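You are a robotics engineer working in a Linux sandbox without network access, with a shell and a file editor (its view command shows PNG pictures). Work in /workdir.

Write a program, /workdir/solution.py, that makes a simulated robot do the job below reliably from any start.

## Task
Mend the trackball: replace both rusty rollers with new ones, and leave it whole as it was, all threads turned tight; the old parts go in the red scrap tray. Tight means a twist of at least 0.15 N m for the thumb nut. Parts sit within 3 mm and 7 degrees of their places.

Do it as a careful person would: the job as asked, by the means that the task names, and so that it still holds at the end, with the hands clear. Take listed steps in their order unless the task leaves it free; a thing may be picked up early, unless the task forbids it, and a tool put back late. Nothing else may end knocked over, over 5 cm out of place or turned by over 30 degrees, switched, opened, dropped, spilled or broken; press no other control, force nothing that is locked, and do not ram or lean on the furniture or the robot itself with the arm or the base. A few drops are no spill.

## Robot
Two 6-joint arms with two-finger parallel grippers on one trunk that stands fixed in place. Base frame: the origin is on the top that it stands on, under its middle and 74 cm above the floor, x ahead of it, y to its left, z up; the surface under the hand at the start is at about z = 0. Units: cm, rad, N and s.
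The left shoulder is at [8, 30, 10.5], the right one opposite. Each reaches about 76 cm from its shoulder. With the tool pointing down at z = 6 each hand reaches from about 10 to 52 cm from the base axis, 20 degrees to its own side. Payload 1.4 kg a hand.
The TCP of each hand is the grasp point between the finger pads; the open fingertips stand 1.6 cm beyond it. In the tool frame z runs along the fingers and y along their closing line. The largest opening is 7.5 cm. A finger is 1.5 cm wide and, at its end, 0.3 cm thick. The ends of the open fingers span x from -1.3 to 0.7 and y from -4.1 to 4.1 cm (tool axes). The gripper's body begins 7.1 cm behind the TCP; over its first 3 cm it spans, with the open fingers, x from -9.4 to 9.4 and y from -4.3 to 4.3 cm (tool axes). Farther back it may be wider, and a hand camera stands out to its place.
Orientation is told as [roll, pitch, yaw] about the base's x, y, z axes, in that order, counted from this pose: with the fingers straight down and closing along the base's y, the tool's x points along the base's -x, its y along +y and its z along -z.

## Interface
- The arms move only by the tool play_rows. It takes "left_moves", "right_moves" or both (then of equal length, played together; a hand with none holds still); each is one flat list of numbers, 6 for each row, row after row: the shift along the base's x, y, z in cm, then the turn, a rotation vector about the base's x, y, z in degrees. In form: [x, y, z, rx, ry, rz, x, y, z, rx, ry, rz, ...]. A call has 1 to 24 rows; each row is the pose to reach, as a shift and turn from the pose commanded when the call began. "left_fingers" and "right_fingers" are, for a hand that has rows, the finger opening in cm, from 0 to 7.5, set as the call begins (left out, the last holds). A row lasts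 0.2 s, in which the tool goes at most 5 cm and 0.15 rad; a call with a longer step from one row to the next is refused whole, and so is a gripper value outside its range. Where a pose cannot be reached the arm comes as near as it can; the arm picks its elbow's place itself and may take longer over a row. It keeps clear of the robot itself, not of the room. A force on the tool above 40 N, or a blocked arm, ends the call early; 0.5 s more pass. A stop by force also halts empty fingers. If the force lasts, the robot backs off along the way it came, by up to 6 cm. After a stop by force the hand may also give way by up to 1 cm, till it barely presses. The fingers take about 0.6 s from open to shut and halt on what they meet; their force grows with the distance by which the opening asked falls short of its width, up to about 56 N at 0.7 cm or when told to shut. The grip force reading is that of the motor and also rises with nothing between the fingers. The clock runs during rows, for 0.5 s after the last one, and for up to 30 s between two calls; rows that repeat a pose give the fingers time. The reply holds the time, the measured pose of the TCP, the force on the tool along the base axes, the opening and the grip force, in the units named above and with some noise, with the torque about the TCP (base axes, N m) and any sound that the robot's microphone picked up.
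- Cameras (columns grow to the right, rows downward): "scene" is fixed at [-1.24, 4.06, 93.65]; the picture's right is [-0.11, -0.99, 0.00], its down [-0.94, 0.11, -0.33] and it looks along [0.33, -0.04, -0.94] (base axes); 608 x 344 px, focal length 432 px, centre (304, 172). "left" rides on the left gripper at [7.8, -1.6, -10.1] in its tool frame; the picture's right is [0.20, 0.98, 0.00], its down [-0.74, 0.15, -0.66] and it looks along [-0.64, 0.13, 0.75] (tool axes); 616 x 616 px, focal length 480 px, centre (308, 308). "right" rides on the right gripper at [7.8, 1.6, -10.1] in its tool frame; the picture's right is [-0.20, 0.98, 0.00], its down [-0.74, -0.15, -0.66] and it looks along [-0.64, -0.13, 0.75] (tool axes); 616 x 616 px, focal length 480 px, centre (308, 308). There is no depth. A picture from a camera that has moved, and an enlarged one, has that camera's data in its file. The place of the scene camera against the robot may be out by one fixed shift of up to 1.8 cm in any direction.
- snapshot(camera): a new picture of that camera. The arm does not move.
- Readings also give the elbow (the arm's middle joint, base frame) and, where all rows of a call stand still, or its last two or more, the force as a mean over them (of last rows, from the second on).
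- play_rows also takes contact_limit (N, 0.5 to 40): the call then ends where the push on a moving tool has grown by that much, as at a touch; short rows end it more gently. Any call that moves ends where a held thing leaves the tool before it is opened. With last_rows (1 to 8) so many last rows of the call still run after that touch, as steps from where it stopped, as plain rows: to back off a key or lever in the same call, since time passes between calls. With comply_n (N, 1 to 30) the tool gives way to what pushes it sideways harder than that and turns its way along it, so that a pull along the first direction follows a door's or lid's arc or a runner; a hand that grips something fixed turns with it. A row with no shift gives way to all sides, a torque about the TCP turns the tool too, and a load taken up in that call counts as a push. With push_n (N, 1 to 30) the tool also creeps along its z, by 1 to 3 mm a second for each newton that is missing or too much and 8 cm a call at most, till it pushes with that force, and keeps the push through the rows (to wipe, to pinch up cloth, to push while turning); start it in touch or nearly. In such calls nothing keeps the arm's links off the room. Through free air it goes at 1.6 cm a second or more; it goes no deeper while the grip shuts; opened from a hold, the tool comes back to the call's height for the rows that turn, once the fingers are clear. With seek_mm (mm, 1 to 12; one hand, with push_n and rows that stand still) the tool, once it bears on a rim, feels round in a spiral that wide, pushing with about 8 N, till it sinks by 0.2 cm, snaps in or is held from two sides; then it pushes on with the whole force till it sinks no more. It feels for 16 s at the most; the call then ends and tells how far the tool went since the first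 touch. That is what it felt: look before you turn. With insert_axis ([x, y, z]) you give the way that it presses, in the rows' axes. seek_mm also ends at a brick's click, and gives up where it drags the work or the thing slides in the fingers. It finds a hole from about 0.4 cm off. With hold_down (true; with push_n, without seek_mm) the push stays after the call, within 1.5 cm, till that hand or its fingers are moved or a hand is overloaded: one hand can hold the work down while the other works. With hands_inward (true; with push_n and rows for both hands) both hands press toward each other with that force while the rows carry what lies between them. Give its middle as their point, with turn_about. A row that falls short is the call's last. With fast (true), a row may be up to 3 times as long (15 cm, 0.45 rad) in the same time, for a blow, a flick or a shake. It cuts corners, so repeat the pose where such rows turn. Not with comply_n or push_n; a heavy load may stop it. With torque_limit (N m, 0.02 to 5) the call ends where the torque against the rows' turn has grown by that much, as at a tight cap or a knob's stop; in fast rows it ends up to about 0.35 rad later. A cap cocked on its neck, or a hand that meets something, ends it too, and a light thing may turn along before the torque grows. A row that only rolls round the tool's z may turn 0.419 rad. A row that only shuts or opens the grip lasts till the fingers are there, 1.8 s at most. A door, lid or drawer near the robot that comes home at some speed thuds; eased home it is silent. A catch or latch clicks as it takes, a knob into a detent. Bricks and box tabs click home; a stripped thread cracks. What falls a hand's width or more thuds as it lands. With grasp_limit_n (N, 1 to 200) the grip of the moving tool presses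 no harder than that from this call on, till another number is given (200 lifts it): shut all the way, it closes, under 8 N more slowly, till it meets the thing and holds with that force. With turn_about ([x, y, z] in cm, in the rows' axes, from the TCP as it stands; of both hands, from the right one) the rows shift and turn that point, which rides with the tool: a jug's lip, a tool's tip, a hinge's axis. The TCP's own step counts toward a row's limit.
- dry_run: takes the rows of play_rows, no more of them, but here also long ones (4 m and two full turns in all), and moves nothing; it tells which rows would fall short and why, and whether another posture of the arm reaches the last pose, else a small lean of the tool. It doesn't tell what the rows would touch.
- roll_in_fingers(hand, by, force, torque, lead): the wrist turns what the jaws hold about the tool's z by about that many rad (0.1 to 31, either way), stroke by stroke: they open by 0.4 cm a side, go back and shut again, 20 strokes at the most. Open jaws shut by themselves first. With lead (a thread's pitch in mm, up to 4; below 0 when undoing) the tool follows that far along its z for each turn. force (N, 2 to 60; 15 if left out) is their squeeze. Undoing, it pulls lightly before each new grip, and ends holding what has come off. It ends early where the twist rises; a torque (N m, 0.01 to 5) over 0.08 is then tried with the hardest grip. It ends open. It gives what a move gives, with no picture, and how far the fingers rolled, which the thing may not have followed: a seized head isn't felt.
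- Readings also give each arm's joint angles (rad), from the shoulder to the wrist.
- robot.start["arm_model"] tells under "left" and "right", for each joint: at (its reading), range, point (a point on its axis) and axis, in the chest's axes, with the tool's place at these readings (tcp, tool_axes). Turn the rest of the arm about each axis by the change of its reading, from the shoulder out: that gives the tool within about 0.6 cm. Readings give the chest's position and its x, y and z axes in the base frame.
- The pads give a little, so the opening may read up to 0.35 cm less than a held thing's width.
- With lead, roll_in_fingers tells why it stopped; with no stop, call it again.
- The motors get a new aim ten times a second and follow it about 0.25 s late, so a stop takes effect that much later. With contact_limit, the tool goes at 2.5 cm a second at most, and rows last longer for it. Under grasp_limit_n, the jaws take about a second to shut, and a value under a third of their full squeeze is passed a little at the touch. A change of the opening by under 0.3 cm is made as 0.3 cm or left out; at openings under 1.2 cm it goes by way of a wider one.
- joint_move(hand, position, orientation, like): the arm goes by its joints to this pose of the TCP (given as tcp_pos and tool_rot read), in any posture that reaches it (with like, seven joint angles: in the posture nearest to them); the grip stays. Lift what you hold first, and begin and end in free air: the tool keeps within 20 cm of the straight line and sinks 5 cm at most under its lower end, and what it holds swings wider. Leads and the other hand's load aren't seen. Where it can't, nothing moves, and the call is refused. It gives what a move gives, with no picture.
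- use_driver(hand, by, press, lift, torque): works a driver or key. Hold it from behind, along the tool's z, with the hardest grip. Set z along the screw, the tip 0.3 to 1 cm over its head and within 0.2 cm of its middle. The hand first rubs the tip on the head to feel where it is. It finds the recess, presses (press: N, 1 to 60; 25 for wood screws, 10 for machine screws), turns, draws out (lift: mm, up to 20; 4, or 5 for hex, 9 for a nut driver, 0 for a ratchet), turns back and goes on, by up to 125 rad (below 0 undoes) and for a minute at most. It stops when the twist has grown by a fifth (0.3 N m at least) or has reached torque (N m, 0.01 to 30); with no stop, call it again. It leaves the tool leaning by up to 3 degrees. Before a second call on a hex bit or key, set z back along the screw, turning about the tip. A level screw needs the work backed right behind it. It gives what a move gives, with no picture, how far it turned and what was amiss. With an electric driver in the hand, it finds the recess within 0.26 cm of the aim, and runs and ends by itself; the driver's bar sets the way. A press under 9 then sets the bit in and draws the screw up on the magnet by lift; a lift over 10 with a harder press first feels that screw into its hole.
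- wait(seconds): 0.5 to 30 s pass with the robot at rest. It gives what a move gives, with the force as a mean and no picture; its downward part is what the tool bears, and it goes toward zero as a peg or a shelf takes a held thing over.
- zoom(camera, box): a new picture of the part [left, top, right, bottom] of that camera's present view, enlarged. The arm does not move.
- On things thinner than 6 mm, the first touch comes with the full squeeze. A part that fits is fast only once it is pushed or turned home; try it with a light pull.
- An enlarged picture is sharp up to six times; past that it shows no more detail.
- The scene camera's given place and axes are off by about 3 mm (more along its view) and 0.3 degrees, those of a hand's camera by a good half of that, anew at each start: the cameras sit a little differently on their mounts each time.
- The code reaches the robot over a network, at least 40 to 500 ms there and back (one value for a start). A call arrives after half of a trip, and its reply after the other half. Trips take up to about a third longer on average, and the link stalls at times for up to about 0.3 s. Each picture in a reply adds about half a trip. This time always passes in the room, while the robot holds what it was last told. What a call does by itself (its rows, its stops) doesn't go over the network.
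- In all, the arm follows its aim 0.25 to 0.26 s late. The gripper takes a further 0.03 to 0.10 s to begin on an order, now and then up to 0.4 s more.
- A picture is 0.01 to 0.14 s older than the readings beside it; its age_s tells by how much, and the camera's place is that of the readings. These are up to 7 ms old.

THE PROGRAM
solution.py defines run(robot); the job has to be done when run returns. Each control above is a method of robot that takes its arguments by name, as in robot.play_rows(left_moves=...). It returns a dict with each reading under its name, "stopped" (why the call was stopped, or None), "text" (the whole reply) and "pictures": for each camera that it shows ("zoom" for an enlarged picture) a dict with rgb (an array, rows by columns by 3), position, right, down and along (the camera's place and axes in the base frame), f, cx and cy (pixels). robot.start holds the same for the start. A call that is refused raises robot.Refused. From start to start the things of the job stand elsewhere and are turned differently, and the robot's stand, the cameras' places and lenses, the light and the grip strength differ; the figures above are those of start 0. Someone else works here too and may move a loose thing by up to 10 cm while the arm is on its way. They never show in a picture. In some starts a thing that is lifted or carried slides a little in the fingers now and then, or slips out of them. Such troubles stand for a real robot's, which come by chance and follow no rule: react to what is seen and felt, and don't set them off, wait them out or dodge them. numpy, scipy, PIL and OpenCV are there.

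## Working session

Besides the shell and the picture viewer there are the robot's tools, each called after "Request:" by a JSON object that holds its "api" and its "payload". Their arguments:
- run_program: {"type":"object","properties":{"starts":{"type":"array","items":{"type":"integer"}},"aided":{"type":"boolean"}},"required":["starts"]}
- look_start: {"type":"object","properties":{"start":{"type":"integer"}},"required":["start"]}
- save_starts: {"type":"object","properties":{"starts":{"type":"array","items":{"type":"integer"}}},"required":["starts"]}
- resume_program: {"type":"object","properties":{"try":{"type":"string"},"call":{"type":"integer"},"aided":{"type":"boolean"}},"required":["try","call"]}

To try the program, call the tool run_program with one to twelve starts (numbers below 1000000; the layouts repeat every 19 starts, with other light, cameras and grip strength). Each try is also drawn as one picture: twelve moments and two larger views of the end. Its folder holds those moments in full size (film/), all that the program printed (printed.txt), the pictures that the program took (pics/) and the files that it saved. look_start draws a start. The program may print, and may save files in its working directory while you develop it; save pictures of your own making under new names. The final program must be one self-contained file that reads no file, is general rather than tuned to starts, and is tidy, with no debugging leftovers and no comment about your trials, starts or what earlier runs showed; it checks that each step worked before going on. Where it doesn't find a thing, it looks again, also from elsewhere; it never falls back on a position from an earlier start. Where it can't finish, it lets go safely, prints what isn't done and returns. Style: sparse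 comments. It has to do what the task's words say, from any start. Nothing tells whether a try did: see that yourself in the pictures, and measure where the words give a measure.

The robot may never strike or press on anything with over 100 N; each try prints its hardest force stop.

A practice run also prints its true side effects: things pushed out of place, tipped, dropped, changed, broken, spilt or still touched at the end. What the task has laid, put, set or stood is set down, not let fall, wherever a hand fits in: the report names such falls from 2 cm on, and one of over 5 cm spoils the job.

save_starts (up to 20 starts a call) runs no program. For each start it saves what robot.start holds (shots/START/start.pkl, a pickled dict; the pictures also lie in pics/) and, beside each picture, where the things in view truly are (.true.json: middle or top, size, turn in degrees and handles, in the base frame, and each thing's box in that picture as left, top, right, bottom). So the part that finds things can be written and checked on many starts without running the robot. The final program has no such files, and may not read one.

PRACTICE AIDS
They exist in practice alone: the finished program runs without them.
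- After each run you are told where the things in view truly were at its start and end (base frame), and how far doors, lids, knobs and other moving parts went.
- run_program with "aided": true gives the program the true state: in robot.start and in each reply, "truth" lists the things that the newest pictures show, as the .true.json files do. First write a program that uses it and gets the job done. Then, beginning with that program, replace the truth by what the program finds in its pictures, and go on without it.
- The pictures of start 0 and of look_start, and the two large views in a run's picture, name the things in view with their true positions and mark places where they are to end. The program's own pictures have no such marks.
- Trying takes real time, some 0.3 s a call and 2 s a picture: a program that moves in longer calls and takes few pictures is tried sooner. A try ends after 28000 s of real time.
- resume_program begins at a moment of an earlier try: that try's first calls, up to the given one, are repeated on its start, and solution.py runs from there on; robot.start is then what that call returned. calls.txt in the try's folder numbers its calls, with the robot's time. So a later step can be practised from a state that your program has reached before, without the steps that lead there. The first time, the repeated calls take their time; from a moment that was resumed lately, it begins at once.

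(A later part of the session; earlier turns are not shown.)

```bash
cd /workdir && cat src/f_job.py
```

```text
# ---------------------------------------------------------------- the job

class Job(Bench):
    """The steps of the repair. Each starts from what is known, so it can be begun again after a mishap."""

    def stance(self, arm, thing, held, places):
        """The best of the (cost, pose) places for a thing so held, as (cost, pose, spin), or None."""
        part = thing.part
        options = [(cost, pose, spin) for cost, pose in places for spin in part.spins]
        tools = np.array([pose @ spin for _, pose, spin in options]) @ inv(held)
        twist = np.array([abs(wrap(facing(M) - arm.outward(M[:3, 3]))) for M in tools])
        lean = np.arccos(np.clip(-tools[:, 2, 2], -1, 1))
        costs = np.array([o[0] for o in options]) + 2 * lean + 0.1 * twist ** 2
        reach = norm(tools[:, :2, 3] - arm.shoulder[:2], axis=1)
        keep = np.flatnonzero((twist < 2.1) & (lean < 0.7) & (reach < 58) & self.apart(arm, tools[:, :3, 3]))
        keep = keep[np.argsort(costs[keep])[:300]]
        if not len(keep):
            return None
        points = hand_points(part.width, part.opening)
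        room = self.room(arm, thing, np.array([apply(M, points) for M in tools[keep]]))
        wanted = np.interp(points[:, 2], (-7, 0, TIP), (1.6, 0.6, 0.25))
        costs[keep] += 3 * np.maximum(1 - room / wanted, 0).max(1) ** 2
        keep = keep[room.min(1) > -0.1]
        margin = 0.02 if thing is self.load else 0.05
        for k in keep[np.argsort(costs[keep])]:
            if all(arm.solve(raised(tools[k], h), margin) is not None for h in (min(part.rise, 4.5), 0)):
                return costs[k], options[k][1], options[k][2]

    def ways(self, holds):
        return [(cost, arm, held) for arm in self.arms for cost, held in holds]

    def plan(self, thing, places, ways=None):
        """How to take a thing so that it can be put at one of the places: (cost, arm, held, spin), or None."""
        best = None
        for cost, arm, held in ways or self.ways(thing.part.holds):
            failed = [hold is held for hand, hold in thing.tried if hand is arm]
            if len(failed) > 2:
                continue
            cost += 0.3 * (arm is not self.arm) + 0.5 * sum(failed)
            take = (not best or cost < best[0]) and self.stance(arm, thing, held, [(cost, thing.pose)])
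            give = take and (not best or take[0] < best[0]) and self.stance(arm, thing, held, places)
            if give and (not best or take[0] + give[0] < best[0]):
                best = take[0] + give[0], arm, held, take[2]
        return best

    def vacant(self, thing, places, margin, most=16):
        """The best of the (cost, pose) places at which a thing has room."""
        skin, poses = thing.part.shape.skin, np.array([pose for _, pose in places])
        group = Group([item for item in self.shapes(thing) if item[0] is not BOARD] + [LEAFLET])
        P = skin @ poses[:, :3, :3].transpose(0, 2, 1) + poses[:, None, :3, 3]
        room = group.distance(P.reshape(-1, 3)).reshape(len(poses), -1).min(1)
        costs = np.array([cost for cost, _ in places]) + 2 * np.maximum(1 - room / margin, 0) ** 2
        for k, pose in enumerate(poses):
            under = thing.part.shape.bounds.distance(apply(inv(pose), CELLS)) < 1.2
            costs[k] += 0.3 * np.sum(self.clutter[under] ** 3)
        return [(costs[k], poses[k]) for k in np.argsort(costs) if room[k] > 0.3][:most]

    def spots(self, thing):
        """Free places on the board at which to leave a thing."""
        part = thing.part
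        if part is COVER:
            places = [(0.04 * abs(x + 2) + 0.03 * abs(y), part.lying(x, y))
                      for x, y in grid(range(-8, 9), np.r_[-30:-14, 15:31]) if (x + y) % 2 == 0]
            return self.vacant(thing, places, 1.5)
        points = [p for p in grid(range(-12, 12, 2), range(-30, 31, 2)) if np.abs(p).max() > 10]
        if part is NUT:
            places = self.vacant(thing, [(0.03 * norm(p - thing.pose[:2, 3]), part.lying(*p)) for p in points], 3.5, 6)
            return [(cost + 4 * drop, raised(pose, drop)) for cost, pose in places for drop in (0, 0.25, 0.5)]
        right = self.arms[1]
        places = [(0.03 * norm(p - (-10, -6)), part.lying(*p, right.outward(p))) for p in points if p[1] < 8]
        return [(cost + 0.2 * abs(twist), pose @ inv(part.rest) @ flat(0, 0, 0, twist) @ part.rest)
                for cost, pose in self.vacant(thing, places, 4.5, 6) for twist in (0, -0.8, 0.8, -1.55, 1.55)]

    def tray_spots(self, thing):
        places = []
        for x, y in grid(np.arange(-4.5, 4.6, 1.5), (-1.5, 0, 1.5)):
            p = apply(self.tray.pose, (x, y, TRAY_FLOOR + 0.1))
            overhang = ground(p + np.sign(p) * (1.5, 1.5, 0)) < p[2] - 1
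            for yaw in np.arange(4) * np.pi / 2 + heading(self.tray.pose[:3, 0]):
                centred = RUSTY.lying(p[0], p[1], yaw, p[2]) @ frame(0.7 * X)
                places.append((3 * overhang + 0.3 * abs(abs(x) - 3) / 3, centred))
        self.clutter[self.tray.part.shape.bounds.distance(apply(inv(self.tray.pose), CELLS)) < 1] = 0
        return self.vacant(thing, places, 1.6, 30)

    def take(self, thing, places, ways=None):
        """Picks a thing up so that it can be put at one of the places."""
        part = thing.part
        for _ in range(3):
            self.hunt(thing)
            plan, before = self.plan(thing, places, ways), thing.pose
            if not plan:
                thing.tried.clear()
                self.inspect(thing)
                raise Mishap(f"no hand can get at a {part.name}")
            _, arm, held, spin = plan
            self.use(arm)
            grasp = spin @ inv(held)
            self.travel(arm.above(thing.pose @ grasp, 4.5), part.opening)
            self.locate(thing, thing.seated and not thing.at(BALL_REST))
            if np.dot(part.off(thing.pose, before), (1, 4)) < 0.7:
                break
        thing.tried.append((arm, held))
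        for height in (2.0, 0.5):
            before = thing.pose
            self.descend(thing.pose @ grasp, height, 0.08)
            self.locate(thing)
            if np.dot(part.off(thing.pose, before), (1, 3)) > 1.2:
                raise Mishap(f"a {part.name} has moved")
        self.descend(thing.pose @ grasp, 0, 0.05)
        if abs(arm.grip(0, part.force) - part.width) > 0.4 and abs(arm.grip(0, part.force) - part.width) > 0.4:
            raise Mishap(f"the fingers missed a {part.name}")
        self.lift(thing, thing.pose @ spin)
        thing.tried.clear()

    def lift(self, thing, pose):
        arm = self.arm
        self.load, self.held, thing.seated = thing, inv(arm.tool) @ pose, False
        top = raised(arm.tool, thing.part.rise)
        arm.slide(raised(arm.tool, 1.0), 0.4)
        arm.slide(top, 1.0)
        self.check_load()

    def descend(self, goal, height, within):
        goal = raised(goal, height)
        if not self.arm.slide(goal, 0.7) or norm(self.arm.settle(goal, within)[:3]) > 0.6:
            raise Mishap("the hand was stopped on its way down")

    def line_up(self, pose, stops):
        """Brings the load over a pose, then down by stages."""
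        self.travel(self.arm.above(pose @ inv(self.held), self.load.part.rise))
        self.check_load()
        for height in stops:
            self.descend(pose @ inv(self.held), height, 0.04)
            self.check_load()

    def let_go(self, pose):
        arm, thing = self.arm, self.load
        thing.pose, self.load = pose, None
        arm.grip(max(thing.part.opening, arm.width + 1))
        arm.slide(raised(arm.tool, 2.5), 0.8)
        self.locate(thing)

    def put(self, places, stops=()):
        choice = self.stance(self.arm, self.load, self.held, places)
        if not choice:
            raise Mishap(f"a {self.load.part.name} can't be put down as it is held")
        _, place, spin = choice
        self.line_up(place @ spin, stops)
        self.arm.slide(raised(place @ spin @ inv(self.held), -0.05), 0.5)
        self.let_go(place)

    def hold(self, thing, places, ways=None):
        """Sees to it that a thing is in the hand in a way that suits one of the places."""
        if self.load is thing and not self.stance(self.arm, thing, self.held, places):
            self.put(self.spots(thing))
        if self.load is not thing:
            self.take(thing, places, ways)

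    def set_aside(self, thing):
        self.hold(thing, self.spots(thing))
        self.put(self.spots(thing))

    def seat(self, thing, seat, ways=None):
        if not thing.at(seat):
            self.hold(thing, [(0, seat)], ways)
            self.put([(0, seat)], thing.part.stops)
        if not thing.at(seat):
            self.inspect(thing)
        if not thing.at(seat):
            raise Mishap(f"a {thing.part.name} does not sit right")

    def in_tray(self, thing):
        return not thing.lost and thing is not self.load and np.all(
            np.abs(apply(inv(self.tray.pose) @ thing.pose, -0.7 * X)) < (7, 4.6, 3))

    def scrap(self, roller):
        self.hunt(self.tray, roller)
        if not self.in_tray(roller):
            self.hold(roller, self.tray_spots(roller))
            self.inspect(self.tray)
            self.put(self.tray_spots(roller))
        if not self.in_tray(roller):
            raise Mishap("a rusty roller is not in the tray")

    def fit_roller(self):
        """Seats one new roller, held with its disc toward the camera; one that lies the wrong way is turned first."""
        ways = self.ways(NEW.holds[:len(NEW.holds) // 2])
        seats = [seat for seat in SEATS if not any(roller.at(seat) for roller in self.new)]
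        for _ in range(3):
            rollers = [self.load] if self.load else [roller for roller in self.new if not roller.seated]
            if rollers and all(roller.lost for roller in rollers):
                self.hunt(rollers[0])
            rollers = [roller for roller in rollers if not roller.lost and not roller.seated]
            if not rollers:
                return
            choices = [(self.stance(self.arm, roller, self.held, [(0, seat)]) if self.load
                        else self.plan(roller, [(0, seat)], ways), roller, seat) for seat in seats for roller in rollers]
            choices = [(plan[0] + (seat is SEATS[1]), roller, seat) for plan, roller, seat in choices if plan]
            if choices:
                return self.seat(*min(choices, key=lambda choice: choice[0])[1:], ways)
            self.set_aside(rollers[0])
        raise Mishap("a new roller can't be brought to its bearings")

    def fit_ball(self):
        """Puts the ball back. If it has gone astray, the rollers are seen to first."""
        self.hunt(self.ball)
        if not self.ball.seated and self.ball is not self.load:
            self.seat(self.ball, BALL_REST)
            for roller in self.new:
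                self.inspect(roller)
        for _ in range(sum(not roller.seated for roller in self.new)):
            self.fit_roller()
        self.seat(self.ball, BALL_SEAT)

    # ------------------------------------------------------------ the nuts

    @staticmethod
    def span(arm, held, stud):
        """The least and the greatest yaw through which an arm can turn a nut so held."""
        out, ends = arm.outward(stud[:3, 3]), []
        for side in (-1, 1):
            twist = 0.0
            while twist < 2 and arm.solve(flat(*stud[:2, 3], LID_Z + 1, out + side * twist) @ inv(held), 0.04) is not None:
                twist += 0.1
            ends.append(out + side * (twist - 0.1))
        return ends

    def strokes(self, stud):
        """The ways to hold a nut on a stud; those that turn it farthest cost least."""
        ways = [(cost, np.diff(self.span(arm, held, stud))[0], arm, held) for cost, arm, held in self.ways(NUT.holds)]
        return [(4 + cost - span, arm, held) for cost, span, arm, held in ways if span > 1]

    def reach_nut(self, nut):
        """Sets the open fingers round a nut on its stud. Gives the hold and the ends of the stroke."""
        for _ in range(2):
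            _, arm, held = min(self.strokes(nut.pose), key=lambda way: way[0] + 0.4 * (way[1] is not self.arm))
            self.use(arm)
        yaws = self.span(arm, held, nut.pose)
        grasp = flat(0, 0, 0, np.mean(yaws)) @ inv(held)
        self.travel(arm.above(nut.pose @ grasp, 2.5), NUT.opening)
        self.gauge(nut)
        self.descend(nut.pose @ grasp, 1.2, 0.15)
        self.descend(nut.pose @ grasp, 0, 0.2)
        return held, *yaws

    def gauge(self, nut):
        """Measures how far a nut stands above the cover."""
        view = self.look(nut, True)
        fit = match(view, NUT, nut.pose, np.array([0.03, 0.03, 0.2, 0.01, 0.01, 1e-3]), 0.45)
        if fit:
            nut.pose = raised(nut.pose, fit.pose[2, 3] - nut.pose[2, 3])
        else:
            self.locate(nut)
        if not nut.seated:
            raise Mishap("a nut is not on its stud")
        return nut.pose[2, 3] - LID_Z

    def wind_back(self, nut, held, yaw, measure=False):
        """Opens the fingers and takes them back round a nut for the next stroke."""
        self.wind(nut, held, yaw, 0, 2, opening=NUT.opening, grasp_limit_n=200)
        for arm in self.arms:
            arm.allow(0.015, 0.004, play=True)
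        if measure:
            self.gauge(nut)
        else:
            self.look(needed=True)
        self.arm.settle(nut.pose @ flat(0, 0, 0, yaw) @ inv(held), 0.1, 3)
        return nut.pose[2, 3] - LID_Z

    def wind(self, nut, held, end, lead=0.0, pause=0, step=0.42, **options):
        """Turns the hand about a nut's axis to a yaw, rising by the lead. Gives the angle turned."""
        arm = self.arm
        start, path = arm.yaw_at(nut.pose), [arm.q]
        for yaw in np.linspace(start, end, int(abs(end - start) / step) + 2)[1:]:
            pose = raised(nut.pose, (yaw - start) * lead) @ flat(0, 0, 0, yaw)
            path.append(arm.invert(pose @ inv(held), path[-1], arm.true))
        if any(q is None for q in path):
            raise Mishap("a nut can't be turned from here")
        arm.follow(path[:1] * pause + path[1:], learn=False, fast=step > 0.15, **options)
        turned = arm.yaw_at(nut.pose) - start
        nut.pose = raised(nut.pose, turned * lead)
        return turned

    def stud_from_hand(self, nut):
        view = self.arm.look()
        view.screens = Group(self.loose() + AROUND + [(NUT.shape, raised(nut.pose, h)) for h in (0, 0.5)])
        fit = Fit([view], Group(self.case(nut)), HERE, np.r_[[0.2] * 3, [0.015] * 3]).search()
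        return apply(inv(self.arm.tool) @ fit.pose, nut.pose[:3, 3])

    def is_free(self, nut):
        """Pulls lightly on a gripped nut, by stages, and sees whether the case stays behind."""
        arm = self.arm
        start, before = arm.tool, self.stud_from_hand(nut)
        for rise in (0.3, 0.7):
            for _ in range(3):
                if gap(arm.tool, start)[2] < rise:
                    arm.send([arm.aim + arm.line(raised(arm.tool, 0.35))[-1] - arm.q])
            if gap(arm.tool, start)[2] < 0.6 * rise or self.stud_from_hand(nut)[2] - before[2] < 0.6 * rise:
                arm.slide(start, learn=False)
                return False
        return True

    def unscrew(self, nut):
        held, low, high = self.reach_nut(nut)
        counted = max(nut.pose[2, 3] - LID_Z, 0)
        for count in range(24):
            height = self.wind_back(nut, held, low, True)
            grasp = inv(self.arm.tool) @ nut.pose @ flat(0, 0, 0, low)
            counted += LEAD * self.wind(nut, held, high, LEAD, 2, opening=1.6 if counted < 0.07 or height < 0.05 else 2.0)
            if max(nut.pose[2, 3] - LID_Z, counted) > THREAD - 0.08 and self.is_free(nut):
                self.arm.grip(0, NUT.force)
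                return self.lift(nut, self.arm.tool @ frame(grasp[:3, 3] * (1, 0, 1), held[:3, :3]))
        raise Mishap("a nut does not come off")

    def remove_nut(self, nut):
        self.hunt(nut)
        if nut.seated:
            self.unscrew(nut)
        if self.load is nut or np.abs(nut.pose[:2, 3]).max() < HALF + 2:
            self.set_aside(nut)

    def start_nut(self, nut, stud):
        """Presses a nut on its stud and turns it till a light pull shows that the thread has caught."""
        top = raised(stud, THREAD)
        self.hold(nut, [(0, top)], self.strokes(stud))
        arm = self.arm
        for offset in ((0, 0), (0.1, 0), (-0.05, 0.09), (-0.05, -0.09)):
            low, high = self.span(arm, self.held, stud)
            start = top @ flat(*offset, 0, high)
            self.line_up(start, NUT.stops)
            self.descend(start @ inv(self.held), 0, 0.04)
            arm.slide(raised(start @ inv(self.held), -0.4), learn=False)
            nut.pose, nut.seated, self.load = top @ flat(*offset, -0.4), True, None
            self.wind(nut, self.held, low, LEAD, step=0.14)
            nut.pose = raised(top, (low - high) * LEAD)
            arm.slide(nut.pose @ flat(*offset, 0, low) @ inv(self.held), learn=False)
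            if not self.is_free(nut):
                arm.grip(NUT.opening)
                return
            self.lift(nut, arm.tool @ self.held)
        raise Mishap("a nut does not catch its thread")

    def twist_home(self, nut, held, end):
        """Turns a gripped nut on in small steps. True once it steadily takes the wanted twist."""
        arm, twists = self.arm, [0.0, 0.0]
        for yaw in np.arange(arm.yaw_at(nut.pose) - 0.08, end, -0.08):
            self.wind(nut, held, yaw)
            twists.append(arm.reply[arm.hand + "_ft_torque"][2])
            if np.median(twists[-3:]) > np.interp(np.sum(np.greater(twists, 0.2)), (3, 13), TIGHT):
                return True
            if len(twists) > 7 and max(twists[-4:]) < 0.14:
                break
        return False

    def tighten(self, nut):
        held, low, high = self.reach_nut(nut)
        arm = self.arm
        for _ in range(20):
            nut.pose = raised(nut.pose, max(LID_Z - nut.pose[2, 3], 0))
            if self.wind_back(nut, held, high) > 0.14 + (high - low) * LEAD:
                self.wind(nut, held, low, LEAD, 2, opening=2.0)
                continue
            arm.grip(0)
            self.wind(nut, held, low + 0.3, LEAD, step=0.08, torque_limit=0.12)
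            if self.twist_home(nut, held, low):
                arm.grip(0)
                arm.grip(NUT.opening)
                arm.slide(raised(arm.tool, 2.5), 0.8)
                if self.gauge(nut) > 0.22:
                    raise Mishap("a nut jams above the cover")
                return
        raise Mishap("a nut does not run down its thread")

    def fit_nut(self, nut, stud):
        self.hunt(nut)
        if not nut.seated:
            self.start_nut(nut, next(M for M in [stud] + STUDS if not any(other.at(M) for other in self.nuts)))
        self.tighten(nut)

    # ------------------------------------------------------------ the whole

    def unload(self):
        """Sets the load down without relying on how it sits in the hand."""
        arm, thing = self.arm, self.load
        choice = self.stance(arm, thing, self.held, self.spots(thing))
        if choice:
            self.travel(arm.above(choice[1] @ choice[2] @ inv(self.held), thing.part.rise))
        skin = apply(arm.tool @ self.held, thing.part.shape.skin)
        arm.slide(raised(arm.tool, 0.2 - np.min(skin[:, 2] - self.height(skin))), 0.4, contact_limit=12)
        thing.pose, thing.lost, self.load = arm.tool @ self.held, True, None

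    def recover(self, keep=True):
        """Lets go of what is not properly held and draws the hand back."""
        arm, thing = self.arm, self.load
        if thing:
            try:
                self.check_load()
            except Mishap:
                keep = False
            if arm.width < 0.6 * thing.part.width:
                thing.lost, self.load = True, None
        if self.load and not keep:
            self.draw_back()
            self.unload()
        if not self.load and arm.width < 7:
            arm.grip(arm.width + 1.2)
        self.draw_back()

    def draw_back(self):
        arm = self.arm
        arm.follow(blend(arm.q, arm.lifted(arm.q, min(arm.tool[2, 3] + 3, 12)), 0.03))

    def attempt(self, step, *things):
        """Does a step, beginning it again after a mishap. False if it can't be done."""
        for tries in range(8):
            for arm in self.arms:
                arm.allow(0.08, 0.003)
            try:
                if tries and self.arm:
                    self.recover(keep=tries % 3 > 0)
                step(*things)
                return True
            except (Mishap, self.robot.Refused) as mishap:
                print(f"Mishap: {mishap}")
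        return False

    def prepare(self):
        for arm in self.arms:
            arm.find_mount(self.robot.start["pictures"][arm.hand])
            arm.follow(blend(arm.q, arm.parked))

    def check_scrap(self, roller):
        if roller is not self.load:
            self.inspect(roller)
        self.scrap(roller)

    def stand_clear(self):
        if self.load:
            self.recover(keep=False)
        self.rest()

    def steps(self):
        """The steps, each with what it gets done."""
        yield "making ready", self.prepare
        yield "finding the trackball", self.find_board
        yield "finding the tray and the new rollers", self.hunt, self.tray, *self.new
        for thing in [self.tray] + self.new:
            yield "finding the tray and the new rollers", self.inspect, thing
        for nut in self.nuts[::-1]:
            yield "taking the nuts off", self.remove_nut, nut
        yield "taking the cover off", self.set_aside, self.cover
        yield "taking the ball out", self.seat, self.ball, BALL_REST
        for roller in self.rusty:
            yield "scrapping the rusty rollers", self.scrap, roller
        for _ in SEATS:
            yield "fitting the new rollers", self.fit_roller
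        yield "putting the ball back", self.fit_ball
        yield "putting the cover back", self.seat, self.cover, HERE
        for nut, stud in zip(self.nuts, STUDS):
            yield "turning the nuts on tight", self.fit_nut, nut, stud
        for roller in self.rusty:
            yield "checking the scrap tray", self.check_scrap, roller


def run(robot):
    job = Job(robot)
    steps = list(job.steps())
    while steps and job.attempt(*steps[0][1:]):
        steps.pop(0)
    undone = list(dict.fromkeys(step[0] for step in steps))
    if not job.attempt(job.stand_clear):
        undone.append("moving the hands clear")
    print("Not done: " + "; ".join(undone) if undone else "The trackball is mended.")
```

```bash
cd /workdir && cat src/e_bench.py; cat lg.py; cat harness.py
```

```text
# ---------------------------------------------------------------- keeping track of the bench

def grid(xs, ys):
    return np.stack(np.meshgrid(xs, ys), -1).reshape(-1, 2).astype(float)


CELLS = grid(np.arange(-14, 14.1), np.arange(-36, 36.1))
CELLS = np.c_[CELLS, np.full(len(CELLS), BOARD_Z)]


class Thing:
    """A part and its pose. Seated things serve as landmarks; a lost one has to be found before it is used."""

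    def __init__(self, part, pose=None):
        self.part, self.pose = part, pose
        self.seated, self.lost = pose is not None, pose is None
        self.missed, self.tried = [], []

    def seen_at(self, pose):
        self.pose, self.lost, self.seated = pose, False, False
        for seat in self.part.seats:
            if self.part is NUT:
                seat = raised(seat, np.clip(pose[2, 3] - LID_Z, 0, THREAD))
            shift, angle = self.part.off(pose, seat)
            if shift < 0.25 and angle < 0.08:
                self.pose, self.seated = seat, True

    def trust(self, fit):
        """How far a fit is to be believed: less if little of it shows, or where the thing has been missed before."""
        missed = sum(norm(fit.pose[:3, 3] - p) < 1.5 for p in self.missed)
        return fit.quality * min(fit.share / 0.7, 1) ** 0.3 - 0.06 * missed

    def at(self, seat):
        return self.seated and norm(self.pose[:2, 3] - seat[:2, 3]) < 0.3


class Bench:
    """What is known of the things, the looks that keep it true, and safe ways for the arms between them."""

    def __init__(self, robot):
        self.robot, self.arms = robot, [Arm(robot, hand) for hand in HANDS]
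        self.arm = self.load = self.held = None
        self.clutter = np.full(len(CELLS), 0.3)
        self.cover, self.ball, self.tray = Thing(COVER, HERE), Thing(BALL, BALL_SEAT), Thing(TRAY)
        self.nuts, self.rusty = [Thing(NUT, M) for M in STUDS], [Thing(RUSTY, M) for M in SEATS]
        self.new = [Thing(NEW), Thing(NEW)]
        self.things = [self.cover, self.ball, self.tray] + self.nuts + self.rusty + self.new

    def case(self, but=None):
        """The base and what is seated in it."""
        things = [t for t in self.things if t.seated and t is not but and not t.at(BALL_REST)
                  and not (self.cover.seated and t.part in (NEW, RUSTY))]
        return [(BASE, HERE)] + ([] if self.cover.seated else INSIDE) + [(t.part.shape, t.pose) for t in things]

    def loose(self, but=None):
        things = [t for t in self.things if t is not but and not t.lost and (not t.seated or t.at(BALL_REST))]
        return [(t.part.shape, t.pose) for t in things] + ([] if self.cover.seated else [IDLER])

    def shapes(self, but=None):
        return AROUND + self.case(but) + self.loose(but)

    def height(self, P):
        """The height of what a loose thing would lie on."""
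        z = np.where(np.abs(P[:, :2]).max(1) < HALF, FLOOR_Z, ground(P))
        for thing, half, top in ((self.tray, (7.3, 4.85), TRAY_FLOOR), (self.cover, (HALF, HALF), LID_Z)):
            if not thing.lost and thing is not self.load:
                z[np.all(np.abs(apply(inv(thing.pose), P)[:, :2]) < half, 1)] = thing.pose[2, 3] + top
        return z

    def idle_hand(self, arm):
        other = self.arms[arm is self.arms[0]]
        return other.true(other.parked)[0]

    def apart(self, arm, P):
        """Whether a hand at these points keeps well away from the other one."""
        return norm(P[..., :2] - self.idle_hand(arm)[:2, 3], axis=-1) > 20

    def room(self, arm, but, P):
        """How far points are from all that an arm must not touch."""
        group = Group(self.shapes(but) + [(HAND, self.idle_hand(arm)), LEAFLET, WALL, (TRUNK, arm.stand)])
        return np.minimum(group.distance(P.reshape(-1, 3)).reshape(P.shape[:-1]), P[..., 2])

    def travel(self, goal, opening=None):
        """Takes the working arm to joint angles, no higher than it must."""
        arm, best = self.arm, None
        points = hand_points(arm.width, opening or arm.width)
        if self.load:
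            points = np.vstack([points, apply(self.held, self.load.part.shape.skin)])
        for height in np.arange(min(arm.tool[2, 3], arm.true(goal)[0][2, 3]), 19, 1.5):
            level = [arm.lifted(q, height) for q in [arm.q] + blend(arm.q, goal)]
            path = blend(arm.q, level[0], 0.04) + level + level[-1:] + blend(level[-1], goal, 0.04)
            room = self.room(arm, self.load, np.array([apply(arm.true(q)[0], points) for q in level])).min(1)
            room = np.minimum(room, [arm.elbow_room(q) for q in level])
            cost = np.sum(np.maximum(1.6 - room, 0) ** 2) + 0.1 * height
            if best is None or cost < best[0]:
                best = cost, path
            if room.min() > 1.6:
                break
        if not arm.follow(best[1], opening=opening):
            raise Mishap("the arm was stopped on its way")

    def rest(self):
        if self.arm and np.abs(self.arm.q - self.arm.parked).max() > 0.1:
            self.travel(self.arm.parked)

    def use(self, arm):
        if arm is not self.arm:
            self.rest()
            self.arm = arm
        if not arm.calibrated:
            for twist in (0, 0.8, -0.8):
                self.peer((0, 0), twist, 14 if twist else 16, needed=True)
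            arm.calibrated = True

    def hover(self, point, twist, height):
        """Takes the hand to where its camera looks down on a place. False if it can't get there."""
        arm = self.arm
        out = arm.outward(point)
        for back in (3, 6, 9, 0, -3):
            goal = arm.upright(np.r_[point - back * flat(0, 0, 0, out)[:2, 0], height], out + twist)
            if goal is None or not self.apart(arm, goal[:3, 3]):
                continue
            if self.room(arm, self.load, apply(goal, hand_points(arm.width))).min() > 2.5:
                self.travel(arm.solve(goal))
                return True
        return False

    def peer(self, point, twist=0.0, height=13, needed=False):
        return self.look(needed=needed) if self.hover(point, twist, height) else None

    def look(self, but=None, needed=False):
        """A hand picture, whose landmarks correct the arm; its screens are all things but one."""
        arm = self.arm
        view, case = arm.look(), self.case(but)
        if self.load:
            self.load.pose = arm.tool @ self.held
        others = self.loose() + ([(but.part.shape, but.pose)] if but and but.seated else [])
        view.screens = Group(others + AROUND)
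        if not arm.sight(view, Group(case), False) and needed and len(view.edges(Group(case), HERE)) > 100:
            arm.allow(1.5, 0.05)
            if not arm.sight(view, Group(case), False, 0.45):
                for each in self.arms:
                    each.allow(3, 0.08)
                    each.calibrated = False
                raise Mishap("the trackball was not where it had been")
        view.screens = Group(others + case)
        arm.sight(view, Group(AROUND), True)
        if self.load:
            self.load.pose = arm.tool @ self.held
        self.note_clutter(view)
        view.screens = Group(self.shapes(but))
        return view

    def note_clutter(self, view):
        view.screens = Group(self.shapes())
        seen = view.sees(CELLS + 0.05 * Z) & (norm(CELLS - view.pose[:3, 3], axis=1) < view.f / 12)
        self.clutter[seen] += 0.6 * (1 - view.share("bare", CELLS[seen, None]) - self.clutter[seen])

    def find_board(self):
        """Looks down on the bench with either hand till the trackball shows."""
        for arm in self.arms:
            self.rest()
            self.arm = arm
            for x, y in ((33, 3), (33, 16), (33, -10), (22, 3)):
                for each in self.arms:
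                    each.base = flat(-x, -y)
                if not self.hover((0, 0), 0, 18):
                    continue
                fits = detect(arm.look(), WHOLE, lambda P: np.zeros(len(P)), lambda P: norm(P[:, :2], axis=1) < 14)
                if fits:
                    pose = max(fits, key=lambda fit: fit.quality).pose
                    arm.base = inv(flat(*pose[:2, 3], 0, heading(pose[:3, 0]))) @ arm.base
                    self.use(arm)
                    for each in self.arms:
                        each.base = each.base if each is arm else arm.stand
                    return
        raise Mishap("the trackball is not to be seen")

    def scene_views(self):
        """Enlarged pictures of the bench from the scene camera, lined up on the trackball, less the arms."""
        whole, views = View(self.robot.start["pictures"]["scene"]), []
        whole.pose = self.arm.stand @ whole.pose
        for centre in grid((-13, 6), (-26, -4, 18)):
            uv = whole.project(np.c_[centre + 13 * grid((-1, 1), (-1, 1)), [2] * 4])
            corners = np.r_[np.clip(uv.min(0), 0, whole.size - 20), np.clip(uv.max(0), 20, whole.size)]
            view = View(self.robot.zoom(camera="scene", box=[int(c) for c in corners])["pictures"]["zoom"])
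            view.pose, view.screens = self.arm.stand @ view.pose, Group(self.loose())
            for arm in self.arms:
                joints = arm.joints(arm.q)
                for link in zip(joints, joints[1:]):
                    view.block(np.vstack([joint + LINK.skin() for joint in link]), 1)
                for solid in HAND.solids:
                    view.block(apply(arm.tool, solid.skin()), 1)
            views.append(view)
        fit = Fit(views, Group(AROUND + self.case()), HERE, np.r_[1.5, 1.5, 1.0, 0.005, 0.005, 0.03]).search()
        for view in views:
            view.pose = inv(fit.pose) @ view.pose
            self.note_clutter(view)
        return views

    def outlooks(self, near):
        """Pictures in which to search, the handiest first."""
        if near is not None:
            for twist in (0, 1.3, -1.3):
                yield self.peer(near, twist)
        self.rest()
        yield from self.scene_views()
        for twist in (0, 1.4, -1.4):
            for point in np.array([(-14, -26), (-20, -12), (0, -14), (6, -28), (10, -4), (0, 0),
                                   (8, 10), (-4, 12), (-18, 4), (-12, 24), (4, 26)], float):
                if not self.load:
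                    self.use(min(self.arms, key=lambda arm: norm(arm.shoulder[:2] - point)))
                yield self.peer(point, twist)

    def spot(self, view, thing):
        """The best fit of a thing anywhere in a view, other than where something else is."""
        part = thing.part
        taken = [t.pose[:3, 3] for t in self.things if t.part is part and t is not thing and not t.lost]

        def allowed(P):
            return np.all(np.abs(P[:, :2] + (8, 0)) < (25, 44), 1) & (norm(P[:, :2] - self.arm.stand[:2, 3], axis=1) > 6)

        def sunk(fit):
            return np.mean(view.screens.distance(apply(fit.pose, part.shape.skin)) < -0.8 * part.grain)

        view.screens = Group(self.shapes(thing))
        fits = [fit for fit in detect(view, part, self.height, allowed)
                if fit.quality > 0.5 and fit.share > 0.4 and (part is COVER or sunk(fit) < 0.1)
                and all(norm(fit.pose[:3, 3] - p) > 2 for p in taken)]
        return max(fits, key=thing.trust, default=None)

    def hunt(self, *things):
        """Searches for those of the things that are lost; the longer it takes, the less sure a find need be."""
        finds = {thing: [] for thing in things if thing.lost}
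        if not finds:
            return
        last = next(iter(finds)).pose
        for count, view in enumerate(self.outlooks(None if last is None else last[:2, 3])):
            for thing in list(finds):
                finds[thing].append(view and self.spot(view, thing))
                taken = [t.pose[:3, 3] for t in self.things if t.part is thing.part and not t.lost]
                fits = [fit for fit in finds[thing] if fit and all(norm(fit.pose[:3, 3] - p) > 2 for p in taken)]
                best = max(fits, key=thing.trust, default=None)
                if best and thing.trust(best) > 0.58 - 0.008 * count:
                    thing.seen_at(best.pose)
                    del finds[thing]
            if not finds:
                return
        raise Mishap(f"a {next(iter(finds)).part.name} is not to be found")

    def inspect(self, thing):
        """Measures a thing again from close by."""
        self.hunt(thing)
        point = thing.pose[:2, 3]
        if not self.load:
            self.use(min(self.arms, key=lambda arm: norm(arm.shoulder[:2] - point)))
        any(self.hover(point, twist, height) for height in (10, 14) for twist in (0, 1, -1))
        self.locate(thing)

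    def locate(self, thing, needed=False):
        """Measures a thing's pose from where the hand is."""
        part, guess = thing.part, thing.pose
        view = self.look(thing, needed)
        fit = match(view, part, guess, part.slack(guess, (0.35, 0.35, 0.25), np.array([0.2, 0.2, 0.3]) / (1 + 5 * part.grain)))
        if not fit or fit.quality < 0.5:
            fit = self.spot(view, thing) or fit
        if not fit:
            thing.lost, thing.seated = True, False
            thing.missed.append(guess[:3, 3])
            raise Mishap(f"a {part.name} is not where it was")
        thing.seen_at(fit.pose)
        if thing.seated:
            self.arm.sight(view, Group([(part.shape, thing.pose)]), thing.at(BALL_REST))
        else:
            thing.lost = True
            level = part.lying(*fit.pose[:2, 3], heading(fit.pose[:3, 0]), self.height(fit.pose[None, :3, 3])[0])
            thing.lost = False
            shift, angle = part.off(fit.pose, level)
            if shift < 0.3 and angle < 0.07:
                thing.pose = Fit([view], part.shape, level, part.slack(level, (0.2, 0.2, 0.08), (0.012, 0.012, 0.1))).refine((3, 2, 2)).pose
        return fit

    def check_load(self, needed=False):
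        """Measures how the load sits in the hand."""
        arm, thing = self.arm, self.load
        part, view = thing.part, self.look(needed=needed)
        view.screens = Group([])
        slack = part.slack(thing.pose, (0.1, 0.04, 0.1), (0.015, 0.03, 0.015), arm.tool[:3, :3])
        still = match(view, part, thing.pose, slack, 0.3, 0.48, wide=False)
        slid = match(view, part, thing.pose, 4 * slack, 0.3, 0.55)
        fit = slid if slid and (not still or slid.quality > still.quality + 0.04) else still
        if not fit or arm.width < 0.6 * part.width:
            raise Mishap(f"a {part.name} is not properly in the hand")
        thing.pose, self.held = fit.pose, inv(arm.tool) @ fit.pose
        return fit
import sys,glob,pickle,numpy as np
np.set_printoptions(precision=2,suppress=True,linewidth=190)
L=pickle.load(open(glob.glob('/workdir/runs/'+sys.argv[1]+'*/log.pkl')[0],'rb'))
for n,name,kw,r in L:
    if int(sys.argv[2])<=n<=int(sys.argv[3]) and name=='play_rows':
        h='left' if 'left_moves' in kw else 'right'; m=np.reshape(kw[h+'_moves'],(-1,6))
        print(n,h[0],len(m),m[-1],'->',r[h+'_tcp_pos'],np.round(np.array(r[h+'_joint angles'])[[0,1,3,4,5,6]]*1000).astype(int),r[h+'_wrist_force'],r[h+'_ft_torque'][2],r[h+'_width'])
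import pickle, numpy as np, cv2, os, sys, time, io, functools
import job, dv
np.set_printoptions(precision=2,suppress=True,linewidth=170)
class Rec:
    """Wraps the robot: counts calls, keeps replies."""
    def __init__(s,robot,n=0):
        s.r=robot; s.start=robot.start; s.Refused=robot.Refused; s.n=n; s.log=[]; s.t=0
    def __getattr__(s,name):
        f=getattr(s.r,name)
        def call(**kw):
            s.n+=1
            r=f(**kw); s.t=r.get('time',s.t)
            s.log.append((s.n,name,kw,{k:v for k,v in r.items() if k!='pictures'}))
            ex=[l for l in r['text'].split('\n') if not l.startswith(('left_','right_','chest','time','stops so far')) and 'allow a turn' not in l]
            if name not in('snapshot','zoom') and (ex or r['stopped']): say('!!',name,r['stopped'],' | '.join(ex)[:300])
            return r
        return call
REC=[None]; LOG=[None]
def say(*a):
    if LOG[0] is None: LOG[0]=open('trace.txt','a',buffering=1)
    print('#%d'%(REC[0].n if REC[0] else 0),*a,file=LOG[0])
def named():
    out={}
    for k,v in vars(job).items():
        if isinstance(v,job.Part): out[k]=v; out[k+'.shape']=v.shape
        elif isinstance(v,job.Shape): out[k]=v
    for k in ('CRADLES','INSIDE'):
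        for i,x in enumerate(getattr(job,k)): out['%s%d'%(k,i)]=x[0]
    out['IDLER0']=job.IDLER[0]
    return out
class P(pickle.Pickler):
    def persistent_id(s,o):
        if isinstance(o,Rec): return 'robot'
        if isinstance(o,(job.Part,job.Shape)):
            for k,v in named().items():
                if v is o: return k
class U(pickle.Unpickler):
    def persistent_load(s,k): return REC[0] if k=='robot' else named()[k]
def dump(o,path): P(open(path,'wb')).dump(o)
def load(path): return U(open(path,'rb')).load()
SEQ=[0]
def keep(tag,**things):
    def strip(v):
        if isinstance(v,job.View):
            return dict(view=1,png=cv2.imencode('.png',v.rgb)[1],f=v.f,middle=v.middle,pose=v.pose.copy(),free=cv2.imencode('.png',v.free)[1],screens=[(s,M) for s,M,_ in v.screens.items])
        if isinstance(v,(list,tuple)): return [strip(x) for x in v]
        return v
    dump({k:strip(v) for k,v in things.items()},'k%04d_%s.pkl'%(REC[0].n,tag))
def unstrip(v):
    if isinstance(v,dict) and 'png' in v:
        P=v['pose']; w=job.View(dict(rgb=cv2.imdecode(v['png'],-1),f=v['f'],cx=v['middle'][0]+.5,cy=v['middle'][1]+.5,position=P[:3,3],right=P[:3,0],down=P[:3,1],along=P[:3,2]))
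        w.free=cv2.imdecode(v['free'],-1); w.screens=job.Group(v['screens']); return w
    if isinstance(v,list): return [unstrip(x) for x in v]
    return v
def fetch(path): return {k:unstrip(v) for k,v in load(path).items()}
def checkpoint(name,state):
    dump((REC[0].n,state),'cp_%s.pkl'%name); say('CHECKPOINT',name,'t=%.0f'%REC[0].t)
def restore(path,robot):
    REC[0]=Rec(robot); n,state=load(path); REC[0].n=n; [t.__dict__.setdefault('tried',[]) for t in state[1].things]; return state
D=np.r_[1,1,1,57.3,57.3,57.3]
def fmt(v): return '['+' '.join('%.2f'%x if i<3 else '%.1f'%x for i,x in enumerate(v))+']'
def where(M): return '(%.2f %.2f %.2f y%.0f)'%(*M[:3,3],np.degrees(job.heading(M[:3,0])))
def tool(M): return '(%.2f %.2f %.2f y%.0f l%.0f)'%(*M[:3,3],np.degrees(job.wrap(job.facing(M))),np.degrees(np.arccos(min(1,-M[2,2]))))
def ft(a): return 'F%s T%s w%.2f g%.0f'%(a.reply[a.hand+'_wrist_force'],a.reply[a.hand+'_ft_torque'],a.width,a.reply[a.hand+'_gripper_force'])
LAST={}
def hook(cls,name):
    def deco(g):
        f=getattr(cls,name)
        @functools.wraps(f)
        def w(*a,**k): return g(f,*a,**k)
        setattr(cls,name,w)
    return deco
def instrument():
    J,A=job.Job,job.Arm
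    @hook(A,'sight')
    def _(f,a,view,shape,*r):
        t=a.tool; o=f(a,view,shape,*r); LAST['sight']=(LAST.get('sight','')+' ar ' if r[0] else 'case ')+('%.2f/%d'%(o.quality,o.count)+fmt(job.gap(a.tool,t)*D) if o else '-'); LAST['view']=view; return o
    @hook(A,'settle')
    def _(f,a,goal,*r):
        n=REC[0].n; e0=job.gap(goal,a.tool); o=f(a,goal,*r); say('   settle z%.2f'%goal[2,3],fmt(e0[:3]),'->',fmt(o*D),'n%d'%(REC[0].n-n),ft(a)); return o
    @hook(A,'grip')
    def _(f,a,*r):
        o=f(a,*r); say('   grip',r,tool(a.tool),ft(a)); return o
    @hook(J,'travel')
    def _(f,j,*r):
        t=REC[0].t; f(j,*r); say('  travel',j.arm.hand,tool(j.arm.tool),'%.1fs'%(REC[0].t-t))
    @hook(J,'peer')
    def _(f,j,*r,**k):
        v=f(j,*r,**k); say('  peer',r,LAST.get('sight') if v else None)
        if v: keep('peer',view=v,items=j.case()+job.AROUND)
        return v
    @hook(J,'spot')
    def _(f,j,view,t):
        t0=time.process_time(); o=f(j,view,t); say('  spot',t.part.name,o and ('%.2f/%.2f'%(o.quality,o.share),where(o.pose)),'%.1fs'%(time.process_time()-t0))
        SEQ[0]+=1; keep('spot%03d'%SEQ[0],view=view,items=[(t.part.shape,o.pose)] if o else []); return o
    @hook(job,'detect')
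    def _(f,view,part,*r):
        o=f(view,part,*r)
        if part is job.WHOLE:
            say('  board',[('%.2f/%.2f'%(x.quality,x.share),fmt(job.gap(x.pose,job.HERE)*D)) for x in o]); keep('board',view=view,items=[(job.Group([(job.BASE,job.HERE),(job.COVER.shape,job.HERE)]),x.pose) for x in o[:1]])
        return o
    @hook(J,'scene_views')
    def _(f,j):
        t0=time.process_time(); o=f(j); P=job.View(j.robot.start['pictures']['scene']).pose
        say('  scene shift',fmt(job.gap(o[0].pose,j.arm.stand@P)*D),'origin in base',job.inv(j.arm.stand)[:3,3],'by scene',(P@job.inv(o[0].pose))[:3,3],'%.1fs'%(time.process_time()-t0)); return o
    @hook(J,'locate')
    def _(f,j,t,*r):
        M=t.pose; o=None
        try: o=f(j,t,*r); return o
        finally:
            say('  locate',t.part.name,o and '%.2f/%.2f'%(o.quality,o.share),o and fmt(job.gap(o.pose,M)*D),where(t.pose),'seated'*t.seated,LAST['sight'])
            keep('locate',view=LAST['view'],items=[(t.part.shape,o.pose if o else M)]+j.case(t)+job.AROUND)
    @hook(J,'check_load')
    def _(f,j,*r,**k):
        H=j.held; o=None; t=j.load
        try: o=f(j,*r,**k); return o
        finally:
            say('  load',t.part.name,o and '%.2f/%.2f'%(o.quality,o.share),fmt(job.gap(j.held,H)*D),where(t.pose),'w%.2f'%j.arm.width,LAST['sight'])
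            keep('load',view=LAST['view'],items=[(t.part.shape,t.pose)]+j.case(t)+job.AROUND)
    @hook(J,'gauge')
    def _(f,j,t):
        z=t.pose[2,3]-job.LID_Z; o=None
        try: o=f(j,t); return o
        finally:
            say('  gauge %.3f ->'%z,o and '%.3f'%o,LAST['sight']); keep('gauge',view=LAST['view'],items=[(t.part.shape,t.pose)]+j.case(t)+job.AROUND)
    @hook(J,'wind')
    def _(f,j,nut,held,end,*r,**k):
        o=f(j,nut,held,end,*r,**k)
        if (r or k) and k.get('opening',0)<3: say('   wind %.2f'%o,fmt(job.gap(j.arm.tool@held,nut.pose@job.flat(0,0,0,end))*D),ft(j.arm))
        return o
    @hook(J,'stud_from_hand')
    def _(f,j,nut):
        o=f(j,nut); say('   stud',o,tool(j.arm.tool),ft(j.arm)); return o
    @hook(J,'twist_home')
    def _(f,j,*r):
        n=len(REC[0].log); o=f(j,*r); say('   twist_home',o,[l[3][j.arm.hand+'_ft_torque'][2] for l in REC[0].log[n:]],tool(j.arm.tool),ft(j.arm)); return o
    @hook(J,'recover')
    def _(f,j,**k):
        say('RECOVER',k); f(j,**k)
    def pr(*a): say('MISHAP',*a); print('#%d'%REC[0].n,*a)
    job.print=pr
def drive(robot,resume=None,until=None,after=None):
    instrument(); t0=time.time()
    if isinstance(resume,list):
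        def when(p):
            d,c=p.split('/'); return [float(l.split('t=')[1]) for l in open('/workdir/runs/%s/trace.txt'%d) if 'CHECKPOINT '+c[3:-4]+' ' in l][0]
        resume=min(resume,key=lambda p:abs(when(p)-robot.start['time'])); print(resume)
    if resume: k0,j=restore('/workdir/runs/'+resume,robot)
    else: REC[0]=Rec(robot); j=job.Job(REC[0]); k0=0
    try:
        for k,(name,step,*things) in enumerate(j.steps()):
            if k<k0: continue
            checkpoint('%02d'%k,(k,j))
            if k==until: break
            say('STEP',k,name)
            if not j.attempt(step,*things): print('GAVE UP',name); say('GAVE UP'); break
        else: checkpoint('%02d'%(k+1),(k+1,j))
        if after: after(j)
        elif until is None: j.attempt(j.stand_clear)
    except Exception:
        import traceback; print(traceback.format_exc()[-300:]); say(traceback.format_exc())
    print('end step',k,'calls',REC[0].n,'sim %.0f wall %.0f cpu %.0f'%(REC[0].t,time.time()-t0,time.process_time()))
    pickle.dump(REC[0].log,open('log.pkl','wb'))
```

```bash
cd /workdir && python lg.py 034_start88 660 674
```

```text
660 r 1 [-0.01 -0.01  0.35  0.   -0.    0.  ] -> [40.94, -1.23, 8.89] [ 667  700 1002 1415 1768 1707] [-6.8, -5.3, -5.2] 0.04 2.19
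661 r 1 [-0.01 -0.01  0.35 -0.   -0.    0.  ] -> [40.94, -1.24, 8.94] [ 667  709  988 1429 1766 1709] [-8.7, -6.0, -8.0] 0.03 2.19
662 r 1 [ 0.05 -0.38 -0.65 -0.9  -2.39  0.87] -> [41.04, -1.2, 8.96] [ 667  672 1047 1374 1772 1707] [7.6, 7.6, 4.6] -0.01 2.19
663 r 2 [ 0.19  0.11 -0.2   0.46 -0.25 -0.49] -> [40.89, -1.41, 8.65] [ 668  670 1063 1370 1778 1709] [1.5, 1.2, 0.9] 0.0 3.7
664 r 20 [-0.6  -0.26  1.57 -1.9   3.64 98.38] -> [40.5, -1.85, 10.83] [ 675  763  822 1388 1548   12] [4.0, 1.6, 3.5] -0.03 3.7
666 r 2 [ 0.04  0.18 -1.33  0.16  0.02  0.36] -> [40.41, -1.72, 8.69] [ 677  768  901 1323 1545    9] [2.4, 1.9, 1.2] -0.03 3.7
667 r 2 [-0.12 -0.45 -0.56 -0.63 -0.15 -0.63] -> [40.32, -1.81, 8.33] [ 677  757  932 1302 1543   10] [8.1, 6.6, 5.2] 0.0 4.89
668 r 7 [ 0.   -0.04  2.22  0.15 -0.   -0.1 ] -> [40.12, -2.09, 10.9] [ 674  754  834 1396 1543    9] [-8.5, -7.8, -4.4] 0.0 4.89
669 r 5 [ 0.24  0.59 -0.01  0.92 -0.28 -0.11] -> [40.48, -1.63, 11.14] [ 677  761  812 1391 1543   12] [-6.9, -6.3, -3.1] -0.01 3.7
671 r 2 [-0.08 -0.2  -1.98 -0.78  0.88  0.81] -> [40.34, -1.81, 8.61] [ 675  768  904 1325 1539    9] [6.2, 5.1, 3.2] -0.02 3.7
672 r 2 [-0.26 -0.46 -0.38 -0.47 -0.12 -0.67] -> [40.25, -1.9, 8.3] [ 675  745  953 1288 1543    9] [5.6, 4.0, 4.1] 0.04 4.89
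673 r 8 [ 0.04 -0.01  2.19  0.   -0.1  -0.01] -> [40.07, -2.04, 10.62] [ 675  761  833 1398 1541    9] [-7.7, -6.0, -4.1] 0.06 4.89
674 r 5 [ 0.34  0.67 -0.03  1.08 -0.46 -0.17] -> [40.52, -1.63, 10.66] [ 675  775  806 1395 1541   14] [-3.4, -2.5, -1.1] 0.05 3.7
```

```bash
cd /workdir && grep -n -E "^#(6[4-9][0-9]|70[0-9]) " runs/034_start88/trace.txt | cut -c1-230 | head -70
```

```text
350:#644    settle z8.87 [-0.04 0.07 0.24] -> [0.11 0.08 -0.03 -0.3 -0.2 0.0] n10 F[0.0, -0.4, -0.9] T[-0.02, -0.05, 0.04] w2.19 g29
351:#645   load thumb nut 0.86/0.53 [0.08 -0.01 0.06 -0.1 0.2 0.0] (4.95 -5.19 7.07 y148) w2.19 case 0.56/358[0.02 -0.02 0.02 0.0 -0.0 -0.2] ar 0.62/326[0.00 0.02 -0.02 0.0 -0.0 0.1]
352:#653    settle z8.69 [-0.13 -0.02 0.07] -> [-0.04 0.05 0.08 -0.3 -0.0 -0.0] n7 F[-5.2, -3.7, -3.2] T[0.04, -0.08, -0.04] w2.19 g30
353:#656    wind -3.59 [0.32 -0.18 0.18 -0.6 -1.8 0.4] F[0.7, 0.6, 1.2] T[-0.34, 0.15, 0.09] w2.19 g29
354:#658    stud [0.14 0.02 1.69] (5.08 -4.91 8.43 y-58 l13) F[-5.8, -5.1, -2.5] T[0.09, -0.31, 0.1] w2.19 g29
355:#663    grip (3.7,) (4.99 -5.09 8.20 y-58 l14) F[1.5, 1.2, 0.9] T[-0.01, 0.03, 0.0] w3.70 g0
356:#664   travel right (4.70 -5.51 10.51 y39 l6) 5.7s
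357:#665   gauge 0.503 -> 0.511 case 0.67/241[-0.08 -0.15 -0.00 -0.2 0.2 -0.2] ar 0.68/132[-0.01 -0.01 0.02 0.1 -0.1 -0.1]
358:#666    settle z9.74 [0.30 0.39 1.33] -> [0.30 0.39 1.33 1.1 -0.9 0.1] n0 F[2.4, 1.9, 1.2] T[-0.07, -0.02, -0.03] w3.70 g0
359:#666 MISHAP Mishap: the hand was stopped on its way down
360:#666 RECOVER {'keep': True}
361:#667    grip (4.9,) (4.46 -5.60 8.04 y39 l5) F[8.1, 6.6, 5.2] T[-0.01, 0.15, 0.0] w4.89 g0
362:#669   travel right (4.63 -5.36 10.81 y39 l6) 2.6s
363:#670   gauge 0.511 -> 0.462 case 0.71/232[-0.06 -0.06 0.04 -0.0 0.0 -0.2] ar 0.70/132[-0.01 -0.01 0.02 0.0 -0.1 -0.1]
364:#671    settle z9.69 [0.42 0.48 1.33] -> [0.42 0.48 1.33 1.0 -1.1 0.3] n0 F[6.2, 5.1, 3.2] T[-0.06, 0.03, -0.02] w3.70 g0
365:#671 MISHAP Mishap: the hand was stopped on its way down
366:#671 RECOVER {'keep': True}
367:#672    grip (4.9,) (4.33 -5.69 8.03 y39 l5) F[5.6, 4.0, 4.1] T[0.0, 0.13, 0.04] w4.89 g0
368:#674   travel right (4.61 -5.38 10.35 y39 l6) 2.5s
369:#675   gauge 0.462 -> 0.454 case 0.70/237[-0.05 -0.02 -0.01 -0.0 0.1 -0.1] ar 0.70/132[-0.01 -0.01 0.02 0.0 -0.1 -0.0]
370:#676    settle z9.68 [0.52 0.50 1.67] -> [0.52 0.50 1.67 1.5 -1.7 0.2] n0 F[6.3, 5.2, 4.2] T[-0.03, 0.08, -0.08] w3.70 g0
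371:#676 MISHAP Mishap: the hand was stopped on its way down
372:#676 RECOVER {'keep': False}
373:#677    grip (4.9,) (4.42 -5.82 8.01 y39 l5) F[6.8, 4.5, 4.7] T[-0.04, 0.1, 0.0] w4.89 g0
374:#679   travel right (4.60 -5.48 10.41 y39 l6) 2.8s
375:#680   gauge 0.454 -> 0.438 case 0.69/235[0.04 -0.02 0.00 -0.0 0.0 -0.1] ar 0.69/132[-0.01 -0.01 0.02 0.0 -0.1 0.0]
376:#681    settle z9.67 [0.38 0.45 1.29] -> [0.38 0.45 1.29 1.3 -1.4 0.3] n0 F[-2.8, -2.7, -0.6] T[-0.01, -0.03, -0.04] w3.70 g0
377:#681 MISHAP Mishap: the hand was stopped on its way down
378:#681 RECOVER {'keep': True}
379:#682    grip (4.9,) (4.42 -5.74 8.01 y38 l4) F[6.4, 4.2, 3.3] T[-0.03, 0.08, 0.03] w4.89 g0
380:#684   travel right (4.81 -5.41 10.62 y39 l6) 2.9s
381:#685   gauge 0.438 -> 0.435 case 0.70/232[-0.01 0.01 0.00 -0.0 0.0 -0.1] ar 0.71/132[-0.01 -0.00 0.02 0.0 -0.1 0.0]
382:#686    settle z9.66 [0.49 0.46 1.63] -> [0.49 0.46 1.63 1.4 -1.8 0.2] n0 F[9.7, 6.5, 5.3] T[-0.04, 0.06, 0.02] w3.70 g0
383:#686 MISHAP Mishap: the hand was stopped on its way down
384:#686 RECOVER {'keep': True}
385:#687    grip (4.9,) (4.40 -5.74 8.02 y39 l4) F[6.1, 4.1, 4.9] T[0.0, 0.13, -0.03] w4.89 g0
386:#689   travel right (4.55 -5.55 10.20 y39 l5) 2.7s
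387:#690   gauge 0.435 -> 0.434 case 0.69/232[0.02 0.01 -0.01 -0.0 0.0 -0.0] ar 0.70/132[-0.01 -0.00 0.02 0.0 -0.1 0.0]
388:#691    settle z9.66 [0.45 0.50 1.28] -> [0.45 0.50 1.28 1.4 -1.7 0.2] n0 F[0.2, -0.4, 1.6] T[-0.04, 0.03, 0.0] w3.70 g0
389:#691 MISHAP Mishap: the hand was stopped on its way down
390:#691 RECOVER {'keep': False}
391:#692    grip (4.9,) (4.31 -5.79 8.03 y39 l4) F[5.5, 5.5, 3.4] T[0.01, 0.09, -0.05] w4.89 g0
392:#694   travel right (4.55 -5.50 10.46 y39 l6) 2.6s
393:#695   gauge 0.434 -> 0.436 case 0.71/224[0.05 -0.03 0.03 -0.0 -0.0 -0.1] ar 0.71/132[-0.01 -0.01 0.01 0.0 -0.0 0.0]
394:#704    settle z9.66 [-0.11 0.09 0.53] -> [-0.15 0.03 0.06 -0.3 0.4 0.3] n8 F[7.8, 6.2, 1.9] T[-0.02, -0.01, 0.02] w3.70 g0
395:#707    settle z8.46 [0.46 0.49 0.32] -> [-0.02 0.04 0.19 -0.1 0.1 0.3] n2 F[0.2, -1.1, -1.0] T[-0.04, 0.01, 0.0] w3.70 g0
```

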